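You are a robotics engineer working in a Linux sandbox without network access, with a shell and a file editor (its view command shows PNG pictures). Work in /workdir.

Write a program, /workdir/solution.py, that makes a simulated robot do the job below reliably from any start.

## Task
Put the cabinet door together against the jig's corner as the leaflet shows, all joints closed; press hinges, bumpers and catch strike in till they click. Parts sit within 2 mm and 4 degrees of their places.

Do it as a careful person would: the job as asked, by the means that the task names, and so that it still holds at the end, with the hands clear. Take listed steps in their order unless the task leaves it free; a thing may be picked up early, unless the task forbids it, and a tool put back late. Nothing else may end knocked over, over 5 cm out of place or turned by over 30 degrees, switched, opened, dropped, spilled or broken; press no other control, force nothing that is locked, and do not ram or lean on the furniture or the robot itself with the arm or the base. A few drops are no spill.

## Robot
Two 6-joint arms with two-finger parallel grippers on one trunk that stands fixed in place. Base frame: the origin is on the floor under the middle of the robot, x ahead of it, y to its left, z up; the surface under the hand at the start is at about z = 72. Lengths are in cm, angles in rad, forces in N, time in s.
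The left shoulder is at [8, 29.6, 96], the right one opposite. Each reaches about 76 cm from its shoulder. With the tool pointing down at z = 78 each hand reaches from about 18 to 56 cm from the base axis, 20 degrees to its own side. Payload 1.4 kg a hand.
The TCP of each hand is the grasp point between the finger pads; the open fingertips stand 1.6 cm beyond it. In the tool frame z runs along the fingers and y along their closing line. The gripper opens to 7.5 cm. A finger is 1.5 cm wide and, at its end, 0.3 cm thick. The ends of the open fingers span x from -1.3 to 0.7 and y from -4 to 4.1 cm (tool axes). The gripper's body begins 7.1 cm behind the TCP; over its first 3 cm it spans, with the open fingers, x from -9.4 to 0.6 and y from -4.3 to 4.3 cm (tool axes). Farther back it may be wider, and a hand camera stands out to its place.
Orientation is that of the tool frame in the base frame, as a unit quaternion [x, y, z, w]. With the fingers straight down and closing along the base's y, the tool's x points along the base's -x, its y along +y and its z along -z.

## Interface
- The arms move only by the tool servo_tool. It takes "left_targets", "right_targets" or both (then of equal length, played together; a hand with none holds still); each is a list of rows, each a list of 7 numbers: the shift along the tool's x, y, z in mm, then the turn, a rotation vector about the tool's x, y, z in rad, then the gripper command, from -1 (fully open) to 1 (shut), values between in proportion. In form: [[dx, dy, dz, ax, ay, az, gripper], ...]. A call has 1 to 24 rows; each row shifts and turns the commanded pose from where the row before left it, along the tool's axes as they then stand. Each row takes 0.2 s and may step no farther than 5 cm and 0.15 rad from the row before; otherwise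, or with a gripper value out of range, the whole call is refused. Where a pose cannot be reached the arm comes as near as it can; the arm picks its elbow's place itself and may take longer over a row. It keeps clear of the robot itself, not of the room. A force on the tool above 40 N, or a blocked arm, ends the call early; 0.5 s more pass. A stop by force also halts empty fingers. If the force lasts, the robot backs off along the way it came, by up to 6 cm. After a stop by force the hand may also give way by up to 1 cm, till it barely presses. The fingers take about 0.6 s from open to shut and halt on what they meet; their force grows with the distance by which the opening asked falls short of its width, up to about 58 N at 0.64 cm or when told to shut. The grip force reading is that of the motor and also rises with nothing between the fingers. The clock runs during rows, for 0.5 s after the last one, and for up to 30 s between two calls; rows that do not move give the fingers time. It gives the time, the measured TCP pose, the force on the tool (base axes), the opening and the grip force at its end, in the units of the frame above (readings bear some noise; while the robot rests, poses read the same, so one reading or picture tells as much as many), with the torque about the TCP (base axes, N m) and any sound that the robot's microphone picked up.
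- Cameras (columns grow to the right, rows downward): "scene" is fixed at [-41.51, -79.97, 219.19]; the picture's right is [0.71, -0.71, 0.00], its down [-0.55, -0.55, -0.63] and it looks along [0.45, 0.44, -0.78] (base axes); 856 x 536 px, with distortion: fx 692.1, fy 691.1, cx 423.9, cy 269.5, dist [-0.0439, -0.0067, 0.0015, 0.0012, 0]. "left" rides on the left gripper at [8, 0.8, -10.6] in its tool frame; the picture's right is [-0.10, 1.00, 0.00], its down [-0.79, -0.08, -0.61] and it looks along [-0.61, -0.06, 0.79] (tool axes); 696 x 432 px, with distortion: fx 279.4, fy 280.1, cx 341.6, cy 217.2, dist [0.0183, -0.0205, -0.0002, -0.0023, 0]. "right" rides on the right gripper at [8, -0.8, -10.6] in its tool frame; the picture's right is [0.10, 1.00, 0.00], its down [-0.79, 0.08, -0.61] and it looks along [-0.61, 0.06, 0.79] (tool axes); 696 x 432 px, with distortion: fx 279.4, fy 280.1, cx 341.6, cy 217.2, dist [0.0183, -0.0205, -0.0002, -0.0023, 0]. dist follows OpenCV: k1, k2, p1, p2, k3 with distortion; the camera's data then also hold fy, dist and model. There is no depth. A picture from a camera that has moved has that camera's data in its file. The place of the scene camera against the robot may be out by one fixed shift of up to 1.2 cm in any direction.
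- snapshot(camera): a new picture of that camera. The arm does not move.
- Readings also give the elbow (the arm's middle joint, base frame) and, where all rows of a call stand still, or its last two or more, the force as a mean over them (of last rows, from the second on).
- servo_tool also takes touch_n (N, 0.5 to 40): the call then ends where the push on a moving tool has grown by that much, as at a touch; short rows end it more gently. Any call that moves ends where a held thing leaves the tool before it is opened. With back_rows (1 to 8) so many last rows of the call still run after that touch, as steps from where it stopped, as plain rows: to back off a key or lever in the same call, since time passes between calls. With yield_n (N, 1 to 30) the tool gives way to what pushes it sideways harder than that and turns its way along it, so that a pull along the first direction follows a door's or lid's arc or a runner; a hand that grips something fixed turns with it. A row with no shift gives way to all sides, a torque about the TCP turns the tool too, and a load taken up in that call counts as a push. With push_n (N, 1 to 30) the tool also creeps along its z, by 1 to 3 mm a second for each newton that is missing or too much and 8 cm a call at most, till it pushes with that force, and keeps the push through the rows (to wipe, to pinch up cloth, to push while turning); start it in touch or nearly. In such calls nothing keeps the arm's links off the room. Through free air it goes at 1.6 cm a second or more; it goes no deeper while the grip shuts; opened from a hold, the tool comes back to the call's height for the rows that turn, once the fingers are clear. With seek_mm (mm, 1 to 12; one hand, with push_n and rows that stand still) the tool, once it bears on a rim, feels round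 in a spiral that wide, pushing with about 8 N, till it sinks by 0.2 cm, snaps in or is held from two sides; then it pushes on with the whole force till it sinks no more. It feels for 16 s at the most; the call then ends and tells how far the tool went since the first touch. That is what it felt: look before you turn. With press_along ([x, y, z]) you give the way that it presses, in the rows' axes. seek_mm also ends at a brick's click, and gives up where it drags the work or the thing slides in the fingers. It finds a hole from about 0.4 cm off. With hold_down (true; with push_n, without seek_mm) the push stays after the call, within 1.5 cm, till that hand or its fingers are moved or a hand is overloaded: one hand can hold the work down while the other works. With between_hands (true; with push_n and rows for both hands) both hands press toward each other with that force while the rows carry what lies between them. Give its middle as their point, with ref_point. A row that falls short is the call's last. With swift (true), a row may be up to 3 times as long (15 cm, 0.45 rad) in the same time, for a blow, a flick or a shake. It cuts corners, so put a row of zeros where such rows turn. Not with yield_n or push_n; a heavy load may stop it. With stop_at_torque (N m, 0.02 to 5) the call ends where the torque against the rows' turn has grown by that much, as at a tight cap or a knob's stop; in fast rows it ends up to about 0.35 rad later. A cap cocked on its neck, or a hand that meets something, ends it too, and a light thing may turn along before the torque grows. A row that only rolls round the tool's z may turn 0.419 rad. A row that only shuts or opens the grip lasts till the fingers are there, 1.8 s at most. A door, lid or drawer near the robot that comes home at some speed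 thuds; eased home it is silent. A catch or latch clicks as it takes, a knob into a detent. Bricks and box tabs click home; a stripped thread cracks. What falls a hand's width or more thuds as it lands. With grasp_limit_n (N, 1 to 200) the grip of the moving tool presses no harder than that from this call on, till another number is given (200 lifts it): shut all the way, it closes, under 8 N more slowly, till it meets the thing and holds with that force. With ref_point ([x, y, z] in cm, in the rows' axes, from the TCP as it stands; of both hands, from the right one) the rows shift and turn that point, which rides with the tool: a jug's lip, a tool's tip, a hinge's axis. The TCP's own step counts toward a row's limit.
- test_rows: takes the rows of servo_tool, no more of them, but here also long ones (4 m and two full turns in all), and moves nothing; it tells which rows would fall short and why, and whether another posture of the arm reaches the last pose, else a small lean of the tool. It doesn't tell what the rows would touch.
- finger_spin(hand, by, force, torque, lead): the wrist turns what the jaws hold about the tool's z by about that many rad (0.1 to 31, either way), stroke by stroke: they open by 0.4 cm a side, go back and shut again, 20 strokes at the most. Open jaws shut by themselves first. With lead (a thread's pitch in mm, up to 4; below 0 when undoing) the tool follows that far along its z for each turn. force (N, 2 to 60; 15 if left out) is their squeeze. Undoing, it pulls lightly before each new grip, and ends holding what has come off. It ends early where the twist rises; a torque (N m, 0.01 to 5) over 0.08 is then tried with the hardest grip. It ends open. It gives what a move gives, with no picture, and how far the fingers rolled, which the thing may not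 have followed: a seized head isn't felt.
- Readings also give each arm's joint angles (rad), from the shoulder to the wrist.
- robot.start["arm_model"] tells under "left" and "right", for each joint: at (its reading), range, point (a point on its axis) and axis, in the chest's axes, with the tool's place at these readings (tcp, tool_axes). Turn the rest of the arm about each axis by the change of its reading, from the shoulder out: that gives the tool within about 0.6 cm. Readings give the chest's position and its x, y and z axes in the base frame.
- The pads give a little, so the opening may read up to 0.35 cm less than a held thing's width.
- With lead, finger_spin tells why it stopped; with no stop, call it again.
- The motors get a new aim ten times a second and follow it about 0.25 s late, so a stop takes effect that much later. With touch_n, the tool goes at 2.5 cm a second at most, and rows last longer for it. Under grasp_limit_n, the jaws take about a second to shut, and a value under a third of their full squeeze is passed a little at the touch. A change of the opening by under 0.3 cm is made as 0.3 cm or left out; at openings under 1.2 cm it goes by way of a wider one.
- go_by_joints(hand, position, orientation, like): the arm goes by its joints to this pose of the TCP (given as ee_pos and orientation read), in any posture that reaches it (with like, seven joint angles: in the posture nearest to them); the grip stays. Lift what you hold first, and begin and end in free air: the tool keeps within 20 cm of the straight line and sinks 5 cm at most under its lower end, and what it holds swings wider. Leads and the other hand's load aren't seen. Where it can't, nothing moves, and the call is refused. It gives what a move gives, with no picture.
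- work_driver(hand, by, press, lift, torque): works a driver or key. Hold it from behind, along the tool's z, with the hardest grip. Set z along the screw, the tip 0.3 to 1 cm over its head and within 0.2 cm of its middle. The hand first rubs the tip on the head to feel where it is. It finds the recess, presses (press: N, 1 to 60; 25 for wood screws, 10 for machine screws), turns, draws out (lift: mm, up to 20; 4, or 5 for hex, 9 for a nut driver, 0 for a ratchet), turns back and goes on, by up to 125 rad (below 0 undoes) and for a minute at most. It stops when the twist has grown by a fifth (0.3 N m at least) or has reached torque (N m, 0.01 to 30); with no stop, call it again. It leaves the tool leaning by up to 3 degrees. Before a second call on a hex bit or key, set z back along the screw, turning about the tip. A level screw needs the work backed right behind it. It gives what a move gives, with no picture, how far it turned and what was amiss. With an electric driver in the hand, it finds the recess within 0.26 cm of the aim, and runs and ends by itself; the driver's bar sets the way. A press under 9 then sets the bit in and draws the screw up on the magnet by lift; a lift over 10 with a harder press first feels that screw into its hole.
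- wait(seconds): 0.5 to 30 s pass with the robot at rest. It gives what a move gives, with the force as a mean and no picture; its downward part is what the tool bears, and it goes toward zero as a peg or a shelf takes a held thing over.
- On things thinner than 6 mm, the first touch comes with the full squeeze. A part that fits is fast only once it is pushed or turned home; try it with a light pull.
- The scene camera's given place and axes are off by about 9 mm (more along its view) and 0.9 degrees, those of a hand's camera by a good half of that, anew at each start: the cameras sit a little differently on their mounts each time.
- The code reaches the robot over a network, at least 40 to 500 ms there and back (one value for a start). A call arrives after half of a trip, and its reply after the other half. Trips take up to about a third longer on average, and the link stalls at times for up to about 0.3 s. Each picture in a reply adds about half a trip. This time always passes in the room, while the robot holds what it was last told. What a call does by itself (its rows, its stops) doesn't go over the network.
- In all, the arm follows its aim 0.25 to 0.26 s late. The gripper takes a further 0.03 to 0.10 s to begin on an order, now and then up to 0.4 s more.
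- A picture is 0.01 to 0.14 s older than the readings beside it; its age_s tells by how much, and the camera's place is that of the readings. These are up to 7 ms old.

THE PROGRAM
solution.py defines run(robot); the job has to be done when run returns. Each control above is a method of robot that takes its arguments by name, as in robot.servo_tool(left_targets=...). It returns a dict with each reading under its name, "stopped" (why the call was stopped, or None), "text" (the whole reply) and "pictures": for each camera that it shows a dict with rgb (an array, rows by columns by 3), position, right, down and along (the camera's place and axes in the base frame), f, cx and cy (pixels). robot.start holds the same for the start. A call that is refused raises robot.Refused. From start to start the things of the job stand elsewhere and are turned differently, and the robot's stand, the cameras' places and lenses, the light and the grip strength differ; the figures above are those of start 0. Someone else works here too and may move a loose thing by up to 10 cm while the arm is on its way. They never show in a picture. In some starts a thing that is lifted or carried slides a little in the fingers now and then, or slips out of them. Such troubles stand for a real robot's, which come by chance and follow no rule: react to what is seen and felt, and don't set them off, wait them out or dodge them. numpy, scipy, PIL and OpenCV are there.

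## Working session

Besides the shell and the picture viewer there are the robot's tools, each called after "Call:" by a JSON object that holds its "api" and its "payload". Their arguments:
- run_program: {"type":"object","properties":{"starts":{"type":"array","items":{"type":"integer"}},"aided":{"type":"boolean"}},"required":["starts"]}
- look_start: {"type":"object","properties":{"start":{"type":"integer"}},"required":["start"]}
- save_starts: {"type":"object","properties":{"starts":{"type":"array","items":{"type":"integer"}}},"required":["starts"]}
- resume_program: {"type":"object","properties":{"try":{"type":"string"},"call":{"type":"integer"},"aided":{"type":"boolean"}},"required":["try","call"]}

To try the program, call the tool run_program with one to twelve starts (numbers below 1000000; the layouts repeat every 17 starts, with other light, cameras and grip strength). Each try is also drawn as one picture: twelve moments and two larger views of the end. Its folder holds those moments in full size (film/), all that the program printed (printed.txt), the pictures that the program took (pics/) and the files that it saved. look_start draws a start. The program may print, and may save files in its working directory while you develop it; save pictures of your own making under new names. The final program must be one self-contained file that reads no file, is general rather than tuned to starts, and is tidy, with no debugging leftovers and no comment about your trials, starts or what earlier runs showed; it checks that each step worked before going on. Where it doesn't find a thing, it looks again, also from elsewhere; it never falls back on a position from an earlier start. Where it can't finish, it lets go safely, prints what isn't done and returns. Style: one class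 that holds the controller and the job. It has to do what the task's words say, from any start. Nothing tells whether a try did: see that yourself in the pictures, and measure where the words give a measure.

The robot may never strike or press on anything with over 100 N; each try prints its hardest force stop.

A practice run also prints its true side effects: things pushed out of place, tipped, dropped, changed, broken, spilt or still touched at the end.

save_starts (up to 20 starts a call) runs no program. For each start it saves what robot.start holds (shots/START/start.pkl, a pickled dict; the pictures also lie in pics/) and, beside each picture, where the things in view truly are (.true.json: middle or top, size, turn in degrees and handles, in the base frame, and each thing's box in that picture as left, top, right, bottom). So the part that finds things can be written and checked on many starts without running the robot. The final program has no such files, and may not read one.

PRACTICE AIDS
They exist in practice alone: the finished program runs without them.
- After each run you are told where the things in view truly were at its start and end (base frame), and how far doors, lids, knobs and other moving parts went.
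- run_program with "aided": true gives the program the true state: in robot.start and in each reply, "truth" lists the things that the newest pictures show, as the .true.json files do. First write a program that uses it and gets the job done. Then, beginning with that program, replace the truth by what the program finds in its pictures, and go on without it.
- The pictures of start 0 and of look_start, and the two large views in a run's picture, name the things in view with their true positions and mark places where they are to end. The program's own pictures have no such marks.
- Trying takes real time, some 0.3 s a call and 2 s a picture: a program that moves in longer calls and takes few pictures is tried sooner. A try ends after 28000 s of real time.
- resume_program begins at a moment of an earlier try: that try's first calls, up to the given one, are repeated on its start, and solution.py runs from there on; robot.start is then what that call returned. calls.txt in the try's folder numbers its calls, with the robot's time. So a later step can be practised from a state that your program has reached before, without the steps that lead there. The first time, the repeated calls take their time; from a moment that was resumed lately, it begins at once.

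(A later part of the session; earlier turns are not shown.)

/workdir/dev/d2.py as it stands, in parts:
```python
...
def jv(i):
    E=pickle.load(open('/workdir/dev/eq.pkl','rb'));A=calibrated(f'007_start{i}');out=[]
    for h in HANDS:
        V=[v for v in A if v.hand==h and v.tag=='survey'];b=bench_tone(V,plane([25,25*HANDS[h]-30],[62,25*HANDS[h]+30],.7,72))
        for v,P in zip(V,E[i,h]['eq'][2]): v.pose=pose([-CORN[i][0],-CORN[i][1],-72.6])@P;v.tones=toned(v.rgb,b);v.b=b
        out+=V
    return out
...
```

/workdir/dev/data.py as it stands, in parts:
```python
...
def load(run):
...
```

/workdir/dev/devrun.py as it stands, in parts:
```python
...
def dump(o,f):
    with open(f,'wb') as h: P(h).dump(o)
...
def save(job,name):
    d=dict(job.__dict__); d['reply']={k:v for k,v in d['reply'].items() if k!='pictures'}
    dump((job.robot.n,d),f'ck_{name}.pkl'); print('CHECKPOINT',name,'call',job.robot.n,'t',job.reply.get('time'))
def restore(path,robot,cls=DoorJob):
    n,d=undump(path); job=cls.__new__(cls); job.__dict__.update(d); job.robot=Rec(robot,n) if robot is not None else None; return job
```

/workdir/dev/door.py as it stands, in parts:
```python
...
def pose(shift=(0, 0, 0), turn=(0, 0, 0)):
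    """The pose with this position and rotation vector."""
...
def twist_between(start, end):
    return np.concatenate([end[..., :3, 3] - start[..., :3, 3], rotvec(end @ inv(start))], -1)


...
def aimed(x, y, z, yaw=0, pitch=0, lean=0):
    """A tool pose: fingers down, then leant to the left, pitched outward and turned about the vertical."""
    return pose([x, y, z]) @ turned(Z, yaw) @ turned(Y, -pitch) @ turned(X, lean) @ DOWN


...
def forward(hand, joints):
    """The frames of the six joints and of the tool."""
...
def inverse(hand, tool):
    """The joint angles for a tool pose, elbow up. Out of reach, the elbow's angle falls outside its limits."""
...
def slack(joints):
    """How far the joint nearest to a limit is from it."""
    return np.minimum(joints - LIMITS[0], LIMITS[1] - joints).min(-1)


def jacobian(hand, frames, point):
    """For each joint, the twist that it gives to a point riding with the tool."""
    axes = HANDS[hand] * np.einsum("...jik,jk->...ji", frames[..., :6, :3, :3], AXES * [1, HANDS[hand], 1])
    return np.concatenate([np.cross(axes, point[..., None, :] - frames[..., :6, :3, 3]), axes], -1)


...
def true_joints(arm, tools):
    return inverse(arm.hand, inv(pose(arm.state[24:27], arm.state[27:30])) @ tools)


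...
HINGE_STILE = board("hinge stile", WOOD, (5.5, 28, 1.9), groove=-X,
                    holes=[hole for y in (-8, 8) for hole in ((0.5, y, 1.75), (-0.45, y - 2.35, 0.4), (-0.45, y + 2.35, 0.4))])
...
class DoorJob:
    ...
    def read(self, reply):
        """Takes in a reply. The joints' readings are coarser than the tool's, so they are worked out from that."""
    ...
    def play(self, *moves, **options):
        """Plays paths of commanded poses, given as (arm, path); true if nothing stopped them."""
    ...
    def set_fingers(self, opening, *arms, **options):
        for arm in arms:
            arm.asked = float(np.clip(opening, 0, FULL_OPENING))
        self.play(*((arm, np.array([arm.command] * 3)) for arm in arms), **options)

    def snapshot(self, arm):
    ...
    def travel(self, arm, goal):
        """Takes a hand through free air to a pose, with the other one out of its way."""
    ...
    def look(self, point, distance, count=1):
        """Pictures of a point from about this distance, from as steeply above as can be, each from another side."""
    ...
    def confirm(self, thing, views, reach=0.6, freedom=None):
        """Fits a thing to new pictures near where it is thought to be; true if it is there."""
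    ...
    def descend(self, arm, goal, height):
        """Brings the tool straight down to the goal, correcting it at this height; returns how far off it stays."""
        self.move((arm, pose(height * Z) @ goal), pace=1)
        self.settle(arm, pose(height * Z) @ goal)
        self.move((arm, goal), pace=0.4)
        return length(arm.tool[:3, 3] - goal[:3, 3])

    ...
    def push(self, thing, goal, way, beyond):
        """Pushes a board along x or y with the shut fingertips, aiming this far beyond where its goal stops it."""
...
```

Call:
{"api": "resume_program", "payload": {"try": "011_start7", "call": 93}}

```text
start 7: the program ran to its end; ended at 244 s after 38 calls; force stops 0; side effects: none; picture: runs/014_start7/film.png
truly, at the start (base frame, cm): hinge stile middle [40.6, 30.8, 72.9], turned -1.0 degrees; catch stile middle [37.5, 21.2, 72.9], turned -179.0 degrees; door rail middle [30.2, 39.6, 72.9], turned -101.0 degrees; door rail middle [54.0, 41.6, 72.9], turned -90.0 degrees; door plank middle [34.0, -21.6, 73.2], turned 4.0 degrees; door plank middle [35.8, -28.9, 73.2], turned 4.0 degrees; door plank middle [33.3, -36.6, 73.2], turned -4.0 degrees; cup hinge middle [52.1, -35.3, 73.1], turned 18.0 degrees; cup hinge middle [59.2, -45.1, 73.1], turned 178.0 degrees; press-in bumper middle [38.7, -44.2, 72.7], turned -24.0 degrees; catch strike middle [51.4, -28.1, 72.9], turned -115.0 degrees; press-in bumper middle [65.3, -31.5, 72.7], turned -179.0 degrees; leg socket middle [32.5, -58.5, 74.0], turned -97.0 degrees; leg socket middle [41.5, -58.5, 74.0], turned -82.0 degrees; leg socket middle [32.5, -67.5, 74.0], turned -85.0 degrees; leg socket middle [41.5, -67.5, 74.0], turned -93.0 degrees
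truly, at the end (base frame, cm): hinge stile middle [49.0, -3.2, 73.5], turned -90.0 degrees; catch stile middle [37.5, 21.2, 72.9], turned -179.0 degrees; door rail middle [30.2, 39.6, 72.9], turned -101.0 degrees; door rail middle [54.0, 41.6, 72.9], turned -90.0 degrees; door plank middle [34.0, -21.6, 73.2], turned 4.0 degrees; door plank middle [35.8, -28.9, 73.2], turned 4.0 degrees; door plank middle [33.3, -36.6, 73.2], turned -4.0 degrees; cup hinge middle [52.1, -35.3, 73.1], turned 18.0 degrees; cup hinge middle [59.2, -45.1, 73.1], turned 178.0 degrees; press-in bumper middle [38.7, -44.2, 72.7], turned -24.0 degrees; catch strike middle [51.4, -28.1, 72.9], turned -115.0 degrees; press-in bumper middle [65.3, -31.5, 72.7], turned -179.0 degrees; leg socket middle [32.5, -58.5, 74.0], turned -97.0 degrees; door leaflet middle [63.4, 2.5, 85.3], turned -90.0 degrees; leg socket middle [41.5, -58.5, 74.0], turned -82.0 degrees; leg socket middle [32.5, -67.5, 74.0], turned -85.0 degrees
ime: 179.6
left_ee_pos: [45.47, 0.13, 75.96]
left_orientation: [-0.005, 1.0, -0.007, -0.016]
left_ft_force: [-3.6, 0.5, 19.3]
left_mean force: [-4.13, 0.81, 19.68]
left_moment: [0.03, -0.07, -0.01]
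left_opening: 0.0
left_finger_force: 39.2
left_joint angles: [0.588, 1.494, 0.0, 0.244, 1.421, 1.541, 0.599]
left_elbow: [29.6, 14.31, 98.01]
left hand out of reach, approached as far as the arm can: row 2 (row 2: the arm can't take that pose from this posture; short by 0.0 cm and 0.0 rad)
right_ee_pos: [25.4, -50.14, 92.27]
right_orientation: [0.276, 0.961, -0.002, -0.015]
right_ft_force: [-0.7, 0
after [ 0.21  0.36  1.28 -0.46  1.66  0.11] cmd-read [-0.01  0.    0.  ] [-3.2, 0.2, 19.6] None 180.8
up [ 0.11  0.31  1.3   1.57  0.33 -0.06] cmd-read [-0.39 -0.01  0.61] [-3.9, 1.1, 20.7] None 183.0
start [-4.37  8.39  0.21  4.32 -2.17  1.29] cmd-read [-1.66 -2.8  -0.77] [1.4, 10.5, 20.5] None 196.4
y 0.5 [-4.42  8.33  0.2   3.86 -1.75  1.52] cmd-read [-1.41 -2.57 -0.75] [1.1, 9.7, 21.6] None 203.6
y 1 [-4.48  8.32  0.2   3.11 -0.86  1.85] cmd-read [-1.08 -2.24 -0.74] [-0.5, 9.8, 22.6] None 210.4
y 1.5 [-4.44  8.29  0.21  2.58 -0.51  1.86] cmd-read [-0.85 -1.97 -0.74] [0.9, 9.4, 21.4] None 217.0
y 2 [-4.44  8.29  0.22  2.04 -0.16  1.65] cmd-read [-0.62 -1.73 -0.73] [0.7, 9.0, 21.1] None 223.4
y 2.5 [-4.43  8.26  0.21  1.68  0.3   1.49] cmd-read [-0.4  -1.47 -0.71] [-0.4, 7.7, 21.7] None 228.8
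y 3 [-4.4   8.26  0.2   1.24  0.62  1.5 ] cmd-read [-0.2  -1.23 -0.69] [0.2, 9.5, 22.0] None 234.1
back [-4.39  8.24  0.23  2.24 -0.46  1.92] cmd-read [-1.42 -2.43 -0.79] [2.8, 10.5, 21.6] None 237.2
push_n [-4.49  8.36  0.22  0.74 -1.7   1.83] cmd-read [-1.4  -2.61 -0.78] [2.3, 6.7, 22.1] None 238.4
time: 238.4
left_ee_pos: [44.3, -6.54, 74.98]
left_orientation: [-0.021, 0.995, 0.002, 0.102]
left_ft_force: [2.3, 6.7, 22.1]
left_mean force: [2.63, 7.33, 20.74]
left_moment: [0.35, 0.06, 0.02]
left_opening: 0.0
left_finger_force: 39.6
left_joint angles: [0.749, 1.312, 0.0, 0.627, 1.058, 1.716, 0.782]
left_elbow: [26.08, 11.21, 102.71]
right_ee_pos: [25.39, -50.13, 92.26]
right_orientation: [0.276, 0.961, -0.001, -0.016]
right_ft_force: [-0.3, -0.6, -1.1]
right_mean force: [-0.39, 0.15, 0.22]
right_moment: [0.01, 0.0, 0.0]
right_opening: 0.0
right_finger_force: 39.9
right_joint angles: [-0.76
after [-4.51  8.37  0.21  0.74 -1.7   1.83] cmd-read [ 0.01 -0.01  0.01] [0.5, 8.7, 21.9] None 239.6
up [-5.87  4.12 -0.22 -5.52 -1.3  -0.59] cmd-read [0. 0. 0.] [-5.1, 10.8, 7.8] None 244.0
```

```bash
cd /workdir; cat runs/014_start7/printed.txt | cut -c1-400 | head -40
```

```text
start [-0.18  0.07  1.49  0.19  0.36  0.  ] cmd-read [-0.37  0.31 -3.85] [1.1, -1.0, 13.0] None 164.6
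x 0.5 [-0.03  0.13  1.44  0.58  0.94 -0.08] cmd-read [ 0.2   0.25 -3.57] [-2.5, 2.6, 10.2] None 166.3
x 1 [ 0.05  0.2   1.46  0.11  1.3  -0.32] cmd-read [ 0.61  0.36 -3.64] [-2.3, -0.1, 10.1] None 168.1
x 1.5 [ 0.08  0.22  1.47 -0.31  1.57 -0.21] cmd-read [ 0.72  0.56 -3.67] [-0.8, 0.4, 9.6] None 170.1
x 2 [ 0.09  0.28  1.44 -0.75  1.94 -0.26] cmd-read [ 0.86  0.73 -3.67] [-2.0, -0.4, 11.5] None 172.3
x 2.5 [ 0.09  0.3   1.5  -0.99  2.04 -0.37] cmd-read [ 0.97  0.96 -3.74] [-1.4, -1.5, 10.8] None 174.9
x 3 [ 0.11  0.33  1.49 -1.33  2.27 -0.4 ] cmd-read [0. 0. 0.] [-3.0, -0.5, 10.7] None 177.7
back [ 0.14  0.38  1.27 -0.59  1.53  0.12] cmd-read [-0.35 -0.12 -3.06] [-3.0, 2.1, 21.5] None 178.6
push_n [ 0.21  0.36  1.28 -0.46  1.66  0.11] cmd-read [-0.38 -0.14 -3.08] [-3.6, 0.5, 19.3] None 179.6
time: 179.6
left_ee_pos: [45.47, 0.13, 75.96]
left_orientation: [-0.005, 1.0, -0.007, -0.016]
left_ft_force: [-3.6, 0.5, 19.3]
left_mean force: [-4.13, 0.81, 19.68]
left_moment: [0.03, -0.07, -0.01]
left_opening: 0.0
left_finger_force: 39.2
left_joint angles: [0.588, 1.494, 0.0, 0.244, 1.421, 1.541, 0.599]
left_elbow: [29.6, 14.31, 98.01]
left hand out of reach, approached as far as the arm can: row 2 (row 2: the arm can't take that pose from this posture; short by 0.0 cm and 0.0 rad)
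right_ee_pos: [25.4, -50.14, 92.27]
right_orientation: [0.276, 0.961, -0.002, -0.015]
right_ft_force: [-0.7, 0
after [ 0.21  0.36  1.28 -0.46  1.66  0.11] cmd-read [-0.01  0.    0.  ] [-3.2, 0.2, 19.6] None 180.8
up [ 0.11  0.31  1.3   1.57  0.33 -0.06] cmd-read [-0.39 -0.01  0.61] [-3.9, 1.1, 20.7] None 183.0
start [-4.37  8.39  0.21  4.32 -2.17  1.29] cmd-read [-1.66 -2.8  -0.77] [1.4, 10.5, 20.5] None 196.4
y 0.5 [-4.42  8.33  0.2   3.86 -1.75  1.52] cmd-read [-1.41 -2.57 -0.75] [1.1, 9.7, 21.6] None 203.6
y 1 [-4.48  8.32  0.2   3.11 -0.86  1.85] cmd-read [-1.08 -2.24 -0.74] [-0.5, 9.8, 22.6] None 210.4
y 1.5 [-4.44  8.29  0.21  2.58 -0.51  1.86] cmd-read [-0.85 -1.97 -0.74] [0.9, 9.4, 21.4] None 217.0
y 2 [-4.44  8.29  0.22  2.04 -0.16  1.65] cmd-read [-0.62 -1.73 -0.73] [0.7, 9.0, 21.1] None 223.4
y 2.5 [-4.43  8.26  0.21  1.68  0.3   1.49] cmd-read [-0.4  -1.47 -0.71] [-0.4, 7.7, 21.7] None 228.8
y 3 [-4.4   8.26  0.2   1.24  0.62  1.5 ] cmd-read [-0.2  -1.23 -0.69] [0.2, 9.5, 22.0] None 234.1
back [-4.39  8.24  0.23  2.24 -0.46  1.92] cmd-read [-1.42 -2.43 -0.79] [2.8, 10.5, 21.6] None 237.2
push_n [-4.49  8.36  0.22  0.74 -1.7   1.83] cmd-read [-1.4  -2.61 -0.78] [2.3, 6.7, 22.1] None 238.4
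time: 238.4
left_ee_pos: [44.3, -6.54, 74.98]
left_orientation: [-0.021, 0.995, 0.002, 0.102]
left_ft_force: [2.3, 6.7, 22.1]
left_mean force: [2.63, 7.33, 20.74]
left_moment: [0.35, 0.06, 0.02]
```

```bash
cd /workdir; cat > solution.py <<'E'
import sys; sys.path.insert(0,'/workdir/dev')
from devrun import *
class J(DoorJob):
    def move(s,*ways,**kw):
        if kw.get('pace')==.4 and s.way is not None and len(ways[0])==2 and abs((ways[0][1]-ways[0][0].tool)[2,3])<.45 and (ways[0][1]-ways[0][0].tool)[:3,3]@s.way>.4:
            a,g=ways[0];way=s.way;s.way=None;j=s
            def rep(tag,g): print(tag,twist_between(g,a.tool)*np.repeat([1,57],3),'cmd-read',twist_between(a.reading,a.command)[:3],j.reply['left_ft_force'],j.reply['stopped'],j.reply['time'],'reach' in j.reply['text'])
            for b in (0,.5,1,1.5,2,2.5):
                j.move((a,pose(b*way)@g),pace=.4); rep(f'{b}',g)
            j.move((a,pose(-.5*way)@g),pace=1);rep('back',g)
            d=(way@a.command[:3,:3]).tolist()
            j.play((a,np.array([a.command]*3)),push_n=8,press_along=d);rep('push_n',g);print([l for l in j.reply['text'].split('\n') if not l.startswith(('left_','right_','chest'))])
            a.command=a.reading
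            j.play((a,np.array([a.command]*3)));rep('after',g)
            return True
        return super().move(*ways,**kw)
def run(robot):
    j=restore('/workdir/runs/011_start7/ck_a.pkl',robot,J); j.read(robot.start);j.way=None
    t=[t for t in j.things if t.kind is HINGE_STILE][0]
    goal=pose([-2.75,-14,.95])
    for way in (X,Y):
        j.way=way;a=j.push(t,goal,way,0)
        print('before',twist_between(a.command,a.reading)*np.repeat([1,57],3))
        T=a.reading;r=j.robot.go_by_joints(hand=a.hand,position=T[:3,3].tolist(),orientation=Rotation.from_matrix(T[:3,:3]).as_quat().tolist(),like=j.reply[a.hand+'_joint angles'])
        j.read(r);a.command=T;print('resync',r['time'],twist_between(a.command,a.reading)*np.repeat([1,57],3),[l for l in r['text'].split('\n') if not l.startswith(('left_','right_','chest'))])
        j.confirm(t,[j.snapshot(a)])
    j.confirm(t,j.look(goal[:3,3],25,2))
    j.read(j.robot.wait(seconds=.5));save(j,'a')
E
```

```text
(no output)
```

Call:
{"api": "resume_program", "payload": {"try": "011_start7", "call": 93}}

```text
start 7: the program ran to its end; ended at 217 s after 47 calls; force stops 0; side effects: none; picture: runs/015_start7/film.png
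truly, at the start (base frame, cm): hinge stile middle [40.6, 30.8, 72.9], turned -1.0 degrees; catch stile middle [37.5, 21.2, 72.9], turned -179.0 degrees; door rail middle [30.2, 39.6, 72.9], turned -101.0 degrees; door rail middle [54.0, 41.6, 72.9], turned -90.0 degrees; door plank middle [34.0, -21.6, 73.2], turned 4.0 degrees; door plank middle [35.8, -28.9, 73.2], turned 4.0 degrees; door plank middle [33.3, -36.6, 73.2], turned -4.0 degrees; cup hinge middle [52.1, -35.3, 73.1], turned 18.0 degrees; cup hinge middle [59.2, -45.1, 73.1], turned 178.0 degrees; press-in bumper middle [38.7, -44.2, 72.7], turned -24.0 degrees; catch strike middle [51.4, -28.1, 72.9], turned -115.0 degrees; press-in bumper middle [65.3, -31.5, 72.7], turned -179.0 degrees; leg socket middle [32.5, -58.5, 74.0], turned -97.0 degrees; leg socket middle [41.5, -58.5, 74.0], turned -82.0 degrees; leg socket middle [32.5, -67.5, 74.0], turned -85.0 degrees; leg socket middle [41.5, -67.5, 74.0], turned -93.0 degrees
truly, at the end (base frame, cm): hinge stile middle [49.0, 0.0, 73.5], turned -90.0 degrees; catch stile middle [37.5, 21.2, 72.9], turned -179.0 degrees; door rail middle [30.2, 39.6, 72.9], turned -101.0 degrees; door rail middle [54.0, 41.6, 72.9], turned -90.0 degrees; door plank middle [34.0, -21.6, 73.2], turned 4.0 degrees; door plank middle [35.8, -28.9, 73.2], turned 4.0 degrees; door plank middle [33.3, -36.6, 73.2], turned -4.0 degrees; cup hinge middle [52.1, -35.3, 73.1], turned 18.0 degrees; cup hinge middle [59.2, -45.1, 73.1], turned 178.0 degrees; catch strike middle [51.4, -28.1, 72.9], turned -115.0 degrees; door leaflet middle [63.4, 2.5, 85.3], turned -90.0 degrees; cabinet leg middle [50.2, -49.8, 75.7], turned -90.0 degrees
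.09 -0.47] [-6.8, 2.1, 3.7] None 164.9 False
2 [ 0.15 -0.17  0.55  1.49  3.18 -0.58] cmd-read [ 2.18  0.11 -0.57] [1.8, -5.9, 2.5] None 166.9 False
2.5 [ 0.19 -0.15  0.59  1.74  4.17 -0.77] cmd-read [ 2.65  0.1  -0.61] [-8.5, 3.2, 4.6] None 169.1 False
back [-0.36  0.21  0.01  0.13  0.02  0.41] cmd-read [ 0.04 -0.31  0.27] [5.0, -3.7, -1.7] None 170.1 False
push_n [ 0.02 -0.02  0.62  0.1   0.06  0.36] cmd-read [-0.44 -0.2  -0.34] [-3.3, 1.9, 0.8] None 171.3 False
['time: 171.3', "left joints allow a turn about the tool's z of: [1.396, -2.618]"]
after [ 0.03 -0.04  0.63  0.11  0.17  0.31] cmd-read [-0.01  0.   -0.01] [-3.5, 1.6, 1.5] None 172.5 False
[172]  pushed [ 0.03 -0.04  0.63  0.    0.    0.01] [-3.5, 1.6, 1.5] None
before [ 0.37 -0.06 -0.85  0.02  0.1  -0.19]
resync 175.2 [-0.04 -0.01 -0.08 -0.04  0.07  0.01] ['time: 175.2']
[175] confirm hinge stile 0.84 [ 0.12 -0.07  0.    0.    0.   -0.02] [ -2.63 -14.3    0.95]
[194]  push hinge stile [0. 1. 0.] right cost 4.7 tool [ 0.25  0.26 -0.93] [-0.97  0.   -0.26] travel 0.30 [-0.08 -0.09 -0.02]
0 [ 0.12 -0.02  0.12  0.16 -0.25  0.17] cmd-read [ 0.2   0.19 -0.09] [-1.2, -1.2, -0.5] None 195.3 False
0.5 [ 0.06  0.3   0.09 -0.46 -0.   -0.17] cmd-read [ 0.04  0.38 -0.09] [-0.6, -1.3, -1.1] None 196.3 False
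1 [ 0.13  0.4   0.11 -0.75  0.2  -0.36] cmd-read [ 0.11  0.97 -0.06] [-0.8, -2.0, 0.2] None 197.2 False
1.5 [ 0.14  0.45  0.05 -1.85  0.2  -0.68] cmd-read [ 0.07  1.43 -0.02] [-1.2, -0.6, 0.2] None 198.6 False
2 [ 0.21  0.51 -0.04 -2.54  0.12 -1.02] cmd-read [0.03 1.88 0.09] [-0.7, -1.1, 0.0] None 200.4 False
2.5 [ 0.22  0.57 -0.06 -3.35  0.01 -1.17] cmd-read [0.02 2.33 0.1 ] [-0.7, -1.2, -0.4] None 202.4 False
back [-0.05 -0.33 -0.09  0.08  0.14  0.31] cmd-read [ 0.21 -0.04  0.4 ] [-0.6, -0.8, -0.8] None 203.4 False
push_n [-0.12  0.27 -0.    0.12  0.08  0.3 ] cmd-read [ 0.31 -0.75  0.31] [-0.6, -1.3, 0.6] None 204.6 False
['time: 204.6', "right joints allow a turn about the tool's z of: [1.92, -2.269]"]
after [-0.12  0.27  0.01  0.12  0.08  0.3 ] cmd-read [ 0.    0.   -0.01] [-0.4, -1.1, -1.7] None 205.7 False
[206]  pushed [-0.12  0.27  0.01  0.    0.    0.01] [-2.0, -0.5, -0.1] None
before [ 0.    0.26 -0.23 -0.09  0.25 -0.28]
resync 208.5 [-0.03 -0.05 -0.1  -0.02  0.11  0.01] ['time: 208.5']
[208] confirm hinge stile 0.9 [ 0.04 -0.03  0.    0.    0.    0.  ] [ -2.59 -14.03   0.95]
[216] confirm hinge stile 0.75 [ 0.01  0.12  0.    0.    0.   -0.  ] [ -2.57 -13.91   0.95]
CHECKPOINT a call 140 t 217.3
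```

```bash
cd /workdir; cat runs/015_start7/printed.txt | cut -c1-400 | head -18
```

```text
[159]  push hinge stile [1. 0. 0.] left cost 2.6 tool [ 0.25  0.07 -0.97] [-0.26  0.97 -0.  ] travel 0.47 [ 0.18 -0.11  0.25]
0 [-0.26 -0.21  0.33  0.28  0.44  0.07] cmd-read [ 0.28  0.1  -0.4 ] [-5.2, 4.3, 1.6] None 160.8 False
0.5 [-0.01 -0.22  0.41  0.54  0.93  0.05] cmd-read [ 0.75  0.03 -0.48] [-5.1, 2.3, 3.5] None 161.9 False
1 [ 0.06 -0.19  0.48  0.95  1.66 -0.18] cmd-read [ 1.26  0.1  -0.51] [0.3, -4.8, 2.5] None 163.3 False
1.5 [ 0.09 -0.16  0.45  1.39  2.53 -0.37] cmd-read [ 1.74  0.09 -0.47] [-6.8, 2.1, 3.7] None 164.9 False
2 [ 0.15 -0.17  0.55  1.49  3.18 -0.58] cmd-read [ 2.18  0.11 -0.57] [1.8, -5.9, 2.5] None 166.9 False
2.5 [ 0.19 -0.15  0.59  1.74  4.17 -0.77] cmd-read [ 2.65  0.1  -0.61] [-8.5, 3.2, 4.6] None 169.1 False
back [-0.36  0.21  0.01  0.13  0.02  0.41] cmd-read [ 0.04 -0.31  0.27] [5.0, -3.7, -1.7] None 170.1 False
push_n [ 0.02 -0.02  0.62  0.1   0.06  0.36] cmd-read [-0.44 -0.2  -0.34] [-3.3, 1.9, 0.8] None 171.3 False
['time: 171.3', "left joints allow a turn about the tool's z of: [1.396, -2.618]"]
after [ 0.03 -0.04  0.63  0.11  0.17  0.31] cmd-read [-0.01  0.   -0.01] [-3.5, 1.6, 1.5] None 172.5 False
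[172]  pushed [ 0.03 -0.04  0.63  0.    0.    0.01] [-3.5, 1.6, 1.5] None
before [ 0.37 -0.06 -0.85  0.02  0.1  -0.19]
resync 175.2 [-0.04 -0.01 -0.08 -0.04  0.07  0.01] ['time: 175.2']
[175] confirm hinge stile 0.84 [ 0.12 -0.07  0.    0.    0.   -0.02] [ -2.63 -14.3    0.95]
[194]  push hinge stile [0. 1. 0.] right cost 4.7 tool [ 0.25  0.26 -0.93] [-0.97  0.   -0.26] travel 0.30 [-0.08 -0.09 -0.02]
0 [ 0.12 -0.02  0.12  0.16 -0.25  0.17] cmd-read [ 0.2   0.19 -0.09] [-1.2, -1.2, -0.5] None 195.3 False
0.5 [ 0.06  0.3   0.09 -0.46 -0.   -0.17] cmd-read [ 0.04  0.38 -0.09] [-0.6, -1.3, -1.1] None 196.3 False
```

```bash
cd /workdir; cat > solution.py <<'E'
import sys; sys.path.insert(0,'/workdir/dev')
from devrun import *
def run(robot):
    j=restore('/workdir/runs/015_start7/ck_a.pkl',robot); j.read(robot.start)
    D=[]
    for a,g in ((j.left,aimed(-21,-6,1.55,-20,-10)),(j.right,aimed(-21,-25,1.65,20,10))):
        print(slack(true_joints(a,g)))
        j.set_fingers(0,a);j.travel(a,pose(3*Z)@g);j.descend(a,g,.6)
        for d in ([0,0,-.5],[0,0,-1],[0,0,-1.5],[0,0,-2],[1,0,-2],[-1,0,-2],[0,1,-2],[0,-1,-2],[0,0,-2],[0,0,-1],[0,0,0]):
            j.move((a,pose(d)@g),pace=.5);j.play((a,np.array([a.command]*4)))
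            r=j.reply;h=a.hand
            D.append((h,inverse(h,a.command),a.joints,np.array(r[h+'_mean force']),np.array(r[h+'_moment'])))
            print(d,twist_between(g,a.tool)*np.repeat([1,57],3),(D[-1][1]-D[-1][2])*1000,D[-1][3],D[-1][4],r['stopped'])
        j.move((a,pose(4*Z)@g),pace=1)
    pickle.dump(D,open('D.pkl','wb'))
E
```

```text
(no output)
```

Call:
{"api": "resume_program", "payload": {"try": "015_start7", "call": 140}}

```text
start 7: the program ran to its end; ended at 317 s after 65 calls; force stops 0; side effects: none; picture: runs/016_start7/film.png
truly, at the start (base frame, cm): hinge stile middle [40.6, 30.8, 72.9], turned -1.0 degrees; catch stile middle [37.5, 21.2, 72.9], turned -179.0 degrees; door rail middle [30.2, 39.6, 72.9], turned -101.0 degrees; door rail middle [54.0, 41.6, 72.9], turned -90.0 degrees; door plank middle [34.0, -21.6, 73.2], turned 4.0 degrees; door plank middle [35.8, -28.9, 73.2], turned 4.0 degrees; door plank middle [33.3, -36.6, 73.2], turned -4.0 degrees; cup hinge middle [52.1, -35.3, 73.1], turned 18.0 degrees; cup hinge middle [59.2, -45.1, 73.1], turned 178.0 degrees; press-in bumper middle [38.7, -44.2, 72.7], turned -24.0 degrees; catch strike middle [51.4, -28.1, 72.9], turned -115.0 degrees; press-in bumper middle [65.3, -31.5, 72.7], turned -179.0 degrees; leg socket middle [32.5, -58.5, 74.0], turned -97.0 degrees; leg socket middle [41.5, -58.5, 74.0], turned -82.0 degrees; leg socket middle [32.5, -67.5, 74.0], turned -85.0 degrees; leg socket middle [41.5, -67.5, 74.0], turned -93.0 degrees
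truly, at the end (base frame, cm): hinge stile middle [49.0, 0.0, 73.5], turned -90.0 degrees; catch stile middle [37.5, 21.2, 72.9], turned -179.0 degrees; door rail middle [30.2, 39.6, 72.9], turned -101.0 degrees; door rail middle [54.0, 41.6, 72.9], turned -90.0 degrees; door plank middle [34.0, -21.6, 73.2], turned 4.0 degrees; door plank middle [35.8, -28.9, 73.2], turned 4.0 degrees; door plank middle [33.3, -36.6, 73.2], turned -4.0 degrees; cup hinge middle [52.1, -35.3, 73.1], turned 18.0 degrees; cup hinge middle [59.2, -45.1, 73.1], turned 178.0 degrees; catch strike middle [51.4, -28.1, 72.9], turned -115.0 degrees; press-in bumper middle [65.3, -31.5, 72.7], turned -179.0 degrees; door leaflet middle [63.4, 2.5, 85.3], turned -90.0 degrees; cabinet leg middle [50.2, -49.8, 75.7], turned -90.0 degrees
04] None
[1, 0, -2] [ 0.59 -0.06  0.02  0.21  1.39 -0.13] [ -5.42  46.01   4.2  -75.32  16.88  -6.03] [-2.11  0.46 10.13] [ 0.01 -0.15 -0.04] None
[-1, 0, -2] [ 0.3  -0.16  0.04 -1.07 -1.66  0.21] [ 15.81  45.23  21.85 -37.14  -3.12  11.79] [ 3.73  0.26 10.43] [ 0.    0.02 -0.02] None
[0, 1, -2] [ 0.46  0.04 -0.02 -1.7  -0.66  0.05] [ -3.67  53.5   21.37 -39.17  25.45 -10.89] [ 0.04 -1.12 11.05] [ 0.   -0.14 -0.04] None
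[0, -1, -2] [ 0.48 -0.36  0.05  1.15  0.21 -0.28] [ 12.87  45.44  12.23 -76.94 -14.49  15.83] [ 0.3   2.81 10.47] [-0.11 -0.08 -0.01] None
[0, 0, -2] [ 0.44 -0.29  0.02  0.01 -0.25 -0.29] [  1.08  45.35  30.43 -64.71  -4.87  -2.79] [ 2.75 -1.36 11.41] [ 0.07 -0.06 -0.01] None
[0, 0, -1] [ 0.52 -0.22  0.06 -0.07 -0.26 -0.14] [ -0.27  20.94  30.35 -39.32  -6.49   4.74] [ 4.5  -3.02  7.57] [ 0.08 -0.06 -0.1 ] None
[0, 0, 0] [ 0.35 -0.14  0.16 -0.43 -0.63 -0.23] [ 3.31 -0.42  6.2   3.13 -5.64  5.16] [ 1.65 -0.47  0.93] [ 0.07  0.06 -0.04] None
0.9008304439739585
[0, 0, -0.5] [-0.02 -0.07  0.02 -0.11  0.37  0.22] [  2.7   20.3    7.95 -25.11   6.99   6.93] [-0.2   0.12  6.18] [-0.02  0.    0.  ] None
[0, 0, -1] [-0.07 -0.    0.01 -0.17  0.36  0.18] [ -0.68  35.81   9.94 -43.22   4.87   3.55] [-0.71 -1.01 10.56] [0.03 0.06 0.  ] None
[0, 0, -1.5] [-0.07 -0.02 -0.01 -0.24  0.43  0.19] [  0.41  50.4   12.92 -62.56   5.49   4.06] [-2.01 -1.66 15.09] [ 0.04  0.   -0.01] None
[0, 0, -2] [-0.06 -0.01 -0.03 -0.31  0.52  0.29] [  0.49  65.15  16.2  -82.47   6.14   5.88] [-2.96 -2.53 19.38] [ 0.05  0.   -0.03] None
[1, 0, -2] [ 0.13 -0.07 -0.03 -0.63  2.66  0.39] [  -7.24   58.53   11.72 -116.84   21.19   -6.5 ] [-5.05 -1.89 18.7 ] [-0.01 -0.03 -0.04] None
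[-1, 0, -2] [-0.12  0.06 -0.02 -0.37 -0.27  0.32] [  9.66  53.75  41.73 -85.34  -3.37  18.81] [ 0.63 -1.47 19.66] [0.02 0.12 0.04] None
[0, 1, -2] [-0.07  0.22 -0.02 -2.4   1.18  0.47] [   8.26   55.92   19.07 -118.1   -23.05   19.3 ] [-2.64 -4.6  18.59] [0.09 0.05 0.01] None
[0, -1, -2] [ 0.09 -0.2  -0.02  1.35  1.    0.61] [ -5.25  57.42  32.69 -81.32  28.77  -4.34] [-1.08  1.16 19.4 ] [-0.06  0.07 -0.04] None
[0, 0, -2] [-0.02  0.02 -0.02  0.13  0.62  0.41] [  2.41  65.8   15.11 -78.7   11.77  10.53] [-3.16 -3.38 19.45] [0.07 0.04 0.02] None
[0, 0, -1] [-0.01  0.01  0.02  0.04  0.45  0.27] [  3.62  35.19  11.76 -43.44  10.74   7.06] [ 0.24 -0.24 10.41] [0.   0.1  0.05] None
[0, 0, 0] [-0.01  0.03  0.04 -0.15  0.35  0.39] [ 0.73 -5.91  9.42 -9.72  6.87  7.02] [ 1.2   0.68 -0.05] [0.03 0.04 0.  ] None
```

```bash
cd /workdir; cat runs/016_start7/printed.txt | cut -c1-400 | head -13; cd dev; cat > k1.py <<'E'
from devrun import *
D=pickle.load(open('/workdir/runs/016_start7/D.pkl','rb'))
E=[];T=[]
for h,c,q,F,M in D:
    fr=forward(h,q);J=jacobian(h,fr,fr[-1,:3,3]);tau=J[:,:3]@F/100+J[:,3:]@M
    E.append(c-q);T.append(-tau);print(((c-q)*1000).round(0),(-tau).round(2))
E=np.array(E);T=np.array(T)
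for i in range(6): print(i,np.polyfit(E[:11,i],T[:11,i],1),np.polyfit(E[11:,i],T[11:,i],1))
E
python k1.py
```

```text
0.7392621295098247
[0, 0, -0.5] [ 0.06 -0.07  0.11 -0.05 -0.   -0.01] [ -2.97  19.76  -2.71 -18.91  -3.18   0.05] [-1.7   1.15  4.05] [-0.02 -0.11 -0.02] None
[0, 0, -1] [ 0.1  -0.08  0.09  0.05  0.03 -0.02] [ -2.9   29.73  11.67 -34.56  -2.36   0.09] [-0.38  0.33  6.68] [ 0.01 -0.12 -0.03] None
[0, 0, -1.5] [ 0.1  -0.11  0.05 -0.05 -0.   -0.  ] [ -2.48  42.26  10.67 -44.57  -2.51   0.06] [-0.28  0.31 10.07] [ 0.02 -0.18 -0.04] None
[0, 0, -2] [ 0.11 -0.12  0.04 -0.12  0.08 -0.08] [ -0.41  53.95  11.99 -58.06   0.96   2.61] [-1.19  0.84 11.  ] [ 0.01 -0.12 -0.04] None
[1, 0, -2] [ 0.59 -0.06  0.02  0.21  1.39 -0.13] [ -5.42  46.01   4.2  -75.32  16.88  -6.03] [-2.11  0.46 10.13] [ 0.01 -0.15 -0.04] None
[-1, 0, -2] [ 0.3  -0.16  0.04 -1.07 -1.66  0.21] [ 15.81  45.23  21.85 -37.14  -3.12  11.79] [ 3.73  0.26 10.43] [ 0.    0.02 -0.02] None
[0, 1, -2] [ 0.46  0.04 -0.02 -1.7  -0.66  0.05] [ -3.67  53.5   21.37 -39.17  25.45 -10.89] [ 0.04 -1.12 11.05] [ 0.   -0.14 -0.04] None
[0, -1, -2] [ 0.48 -0.36  0.05  1.15  0.21 -0.28] [ 12.87  45.44  12.23 -76.94 -14.49  15.83] [ 0.3   2.81 10.47] [-0.11 -0.08 -0.01] None
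[0, 0, -2] [ 0.44 -0.29  0.02  0.01 -0.25 -0.29] [  1.08  45.35  30.43 -64.71  -4.87  -2.79] [ 2.75 -1.36 11.41] [ 0.07 -0.06 -0.01] None
[0, 0, -1] [ 0.52 -0.22  0.06 -0.07 -0.26 -0.14] [ -0.27  20.94  30.35 -39.32  -6.49   4.74] [ 4.5  -3.02  7.57] [ 0.08 -0.06 -0.1 ] None
[0, 0, 0] [ 0.35 -0.14  0.16 -0.43 -0.63 -0.23] [ 3.31 -0.42  6.2   3.13 -5.64  5.16] [ 1.65 -0.47  0.93] [ 0.07  0.06 -0.04] None
0.9008304439739585
[ -3.  20.  -3. -19.  -3.   0.] [-0.12  0.92 -0.24 -0.7   0.06  0.04]
[ -3.  30.  12. -35.  -2.   0.] [-0.03  2.06  0.64 -0.57  0.07  0.03]
[ -2.  42.  11. -45.  -3.   0.] [-0.03  3.18  1.1  -0.78  0.1   0.03]
[ -0.  54.  12. -58.   1.   3.] [-0.1   3.2   0.76 -1.14  0.19  0.04]
[ -5.  46.   4. -75.  17.  -6.] [-0.39  2.88  0.48 -1.21  0.29  0.01]
[ 16.  45.  22. -37.  -3.  12.] [ 0.88  3.85  2.32 -0.14 -0.15  0.08]
[ -4.  54.  21. -39.  25. -11.] [-0.31  3.72  1.68 -0.56  0.34 -0.03]
[ 13.  45.  12. -77. -14.  16.] [ 0.76  3.11  0.73 -1.1  -0.14  0.15]
[  1.  45.  30. -65.  -5.  -3.] [ 0.27  4.25  2.48 -0.23  0.09 -0.02]
[ -0.  21.  30. -39.  -6.   5.] [0.15 3.56 2.97 0.63 0.02 0.02]
[ 3. -0.  6.  3. -6.  5.] [ 0.21  0.54  0.64  0.2  -0.1   0.04]
[  3.  20.   8. -25.   7.   7.] [-0.07  1.75  0.86 -0.1   0.03 -0.  ]
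[ -1.  36.  10. -43.   5.   4.] [ 0.12  2.76  1.   -0.43  0.01  0.03]
[  0.  50.  13. -63.   5.   4.] [ 0.05  3.81  1.08 -0.78  0.03  0.03]
[  0.  65.  16. -82.   6.   6.] [ 0.11  4.78  1.14 -1.15  0.02  0.03]
[  -7.   59.   12. -117.   21.   -6.] [-0.42  4.3   0.39 -1.63  0.29 -0.04]
[ 10.  54.  42. -85.  -3.  19.] [ 0.44  5.51  2.64 -0.36 -0.17  0.13]
[   8.   56.   19. -118.  -23.   19.] [ 0.63  4.34  0.51 -1.54 -0.28  0.18]
[ -5.  57.  33. -81.  29.  -4.] [-0.45  5.47  2.67 -0.33  0.36 -0.11]
[  2.  66.  15. -79.  12.  11.] [ 0.23  4.64  0.85 -1.32 -0.01  0.1 ]
[  4.  35.  12. -43.  11.   7.] [ 0.05  2.94  1.47 -0.18  0.03  0.07]
[  1.  -6.   9. -10.   7.   7.] [ 0.06  0.27  0.58  0.32  0.02 -0.01]
0 [56.36  0.04] [58.11 -0.01]
1 [54.98  0.83] [69.71  0.57]
2 [91.01 -0.08] [62.61  0.13]
3 [14.03  0.11] [15.91  0.4 ]
4 [12.28  0.07] [12.87 -0.06]
5 [5.69 0.02] [ 9.25 -0.02]
```

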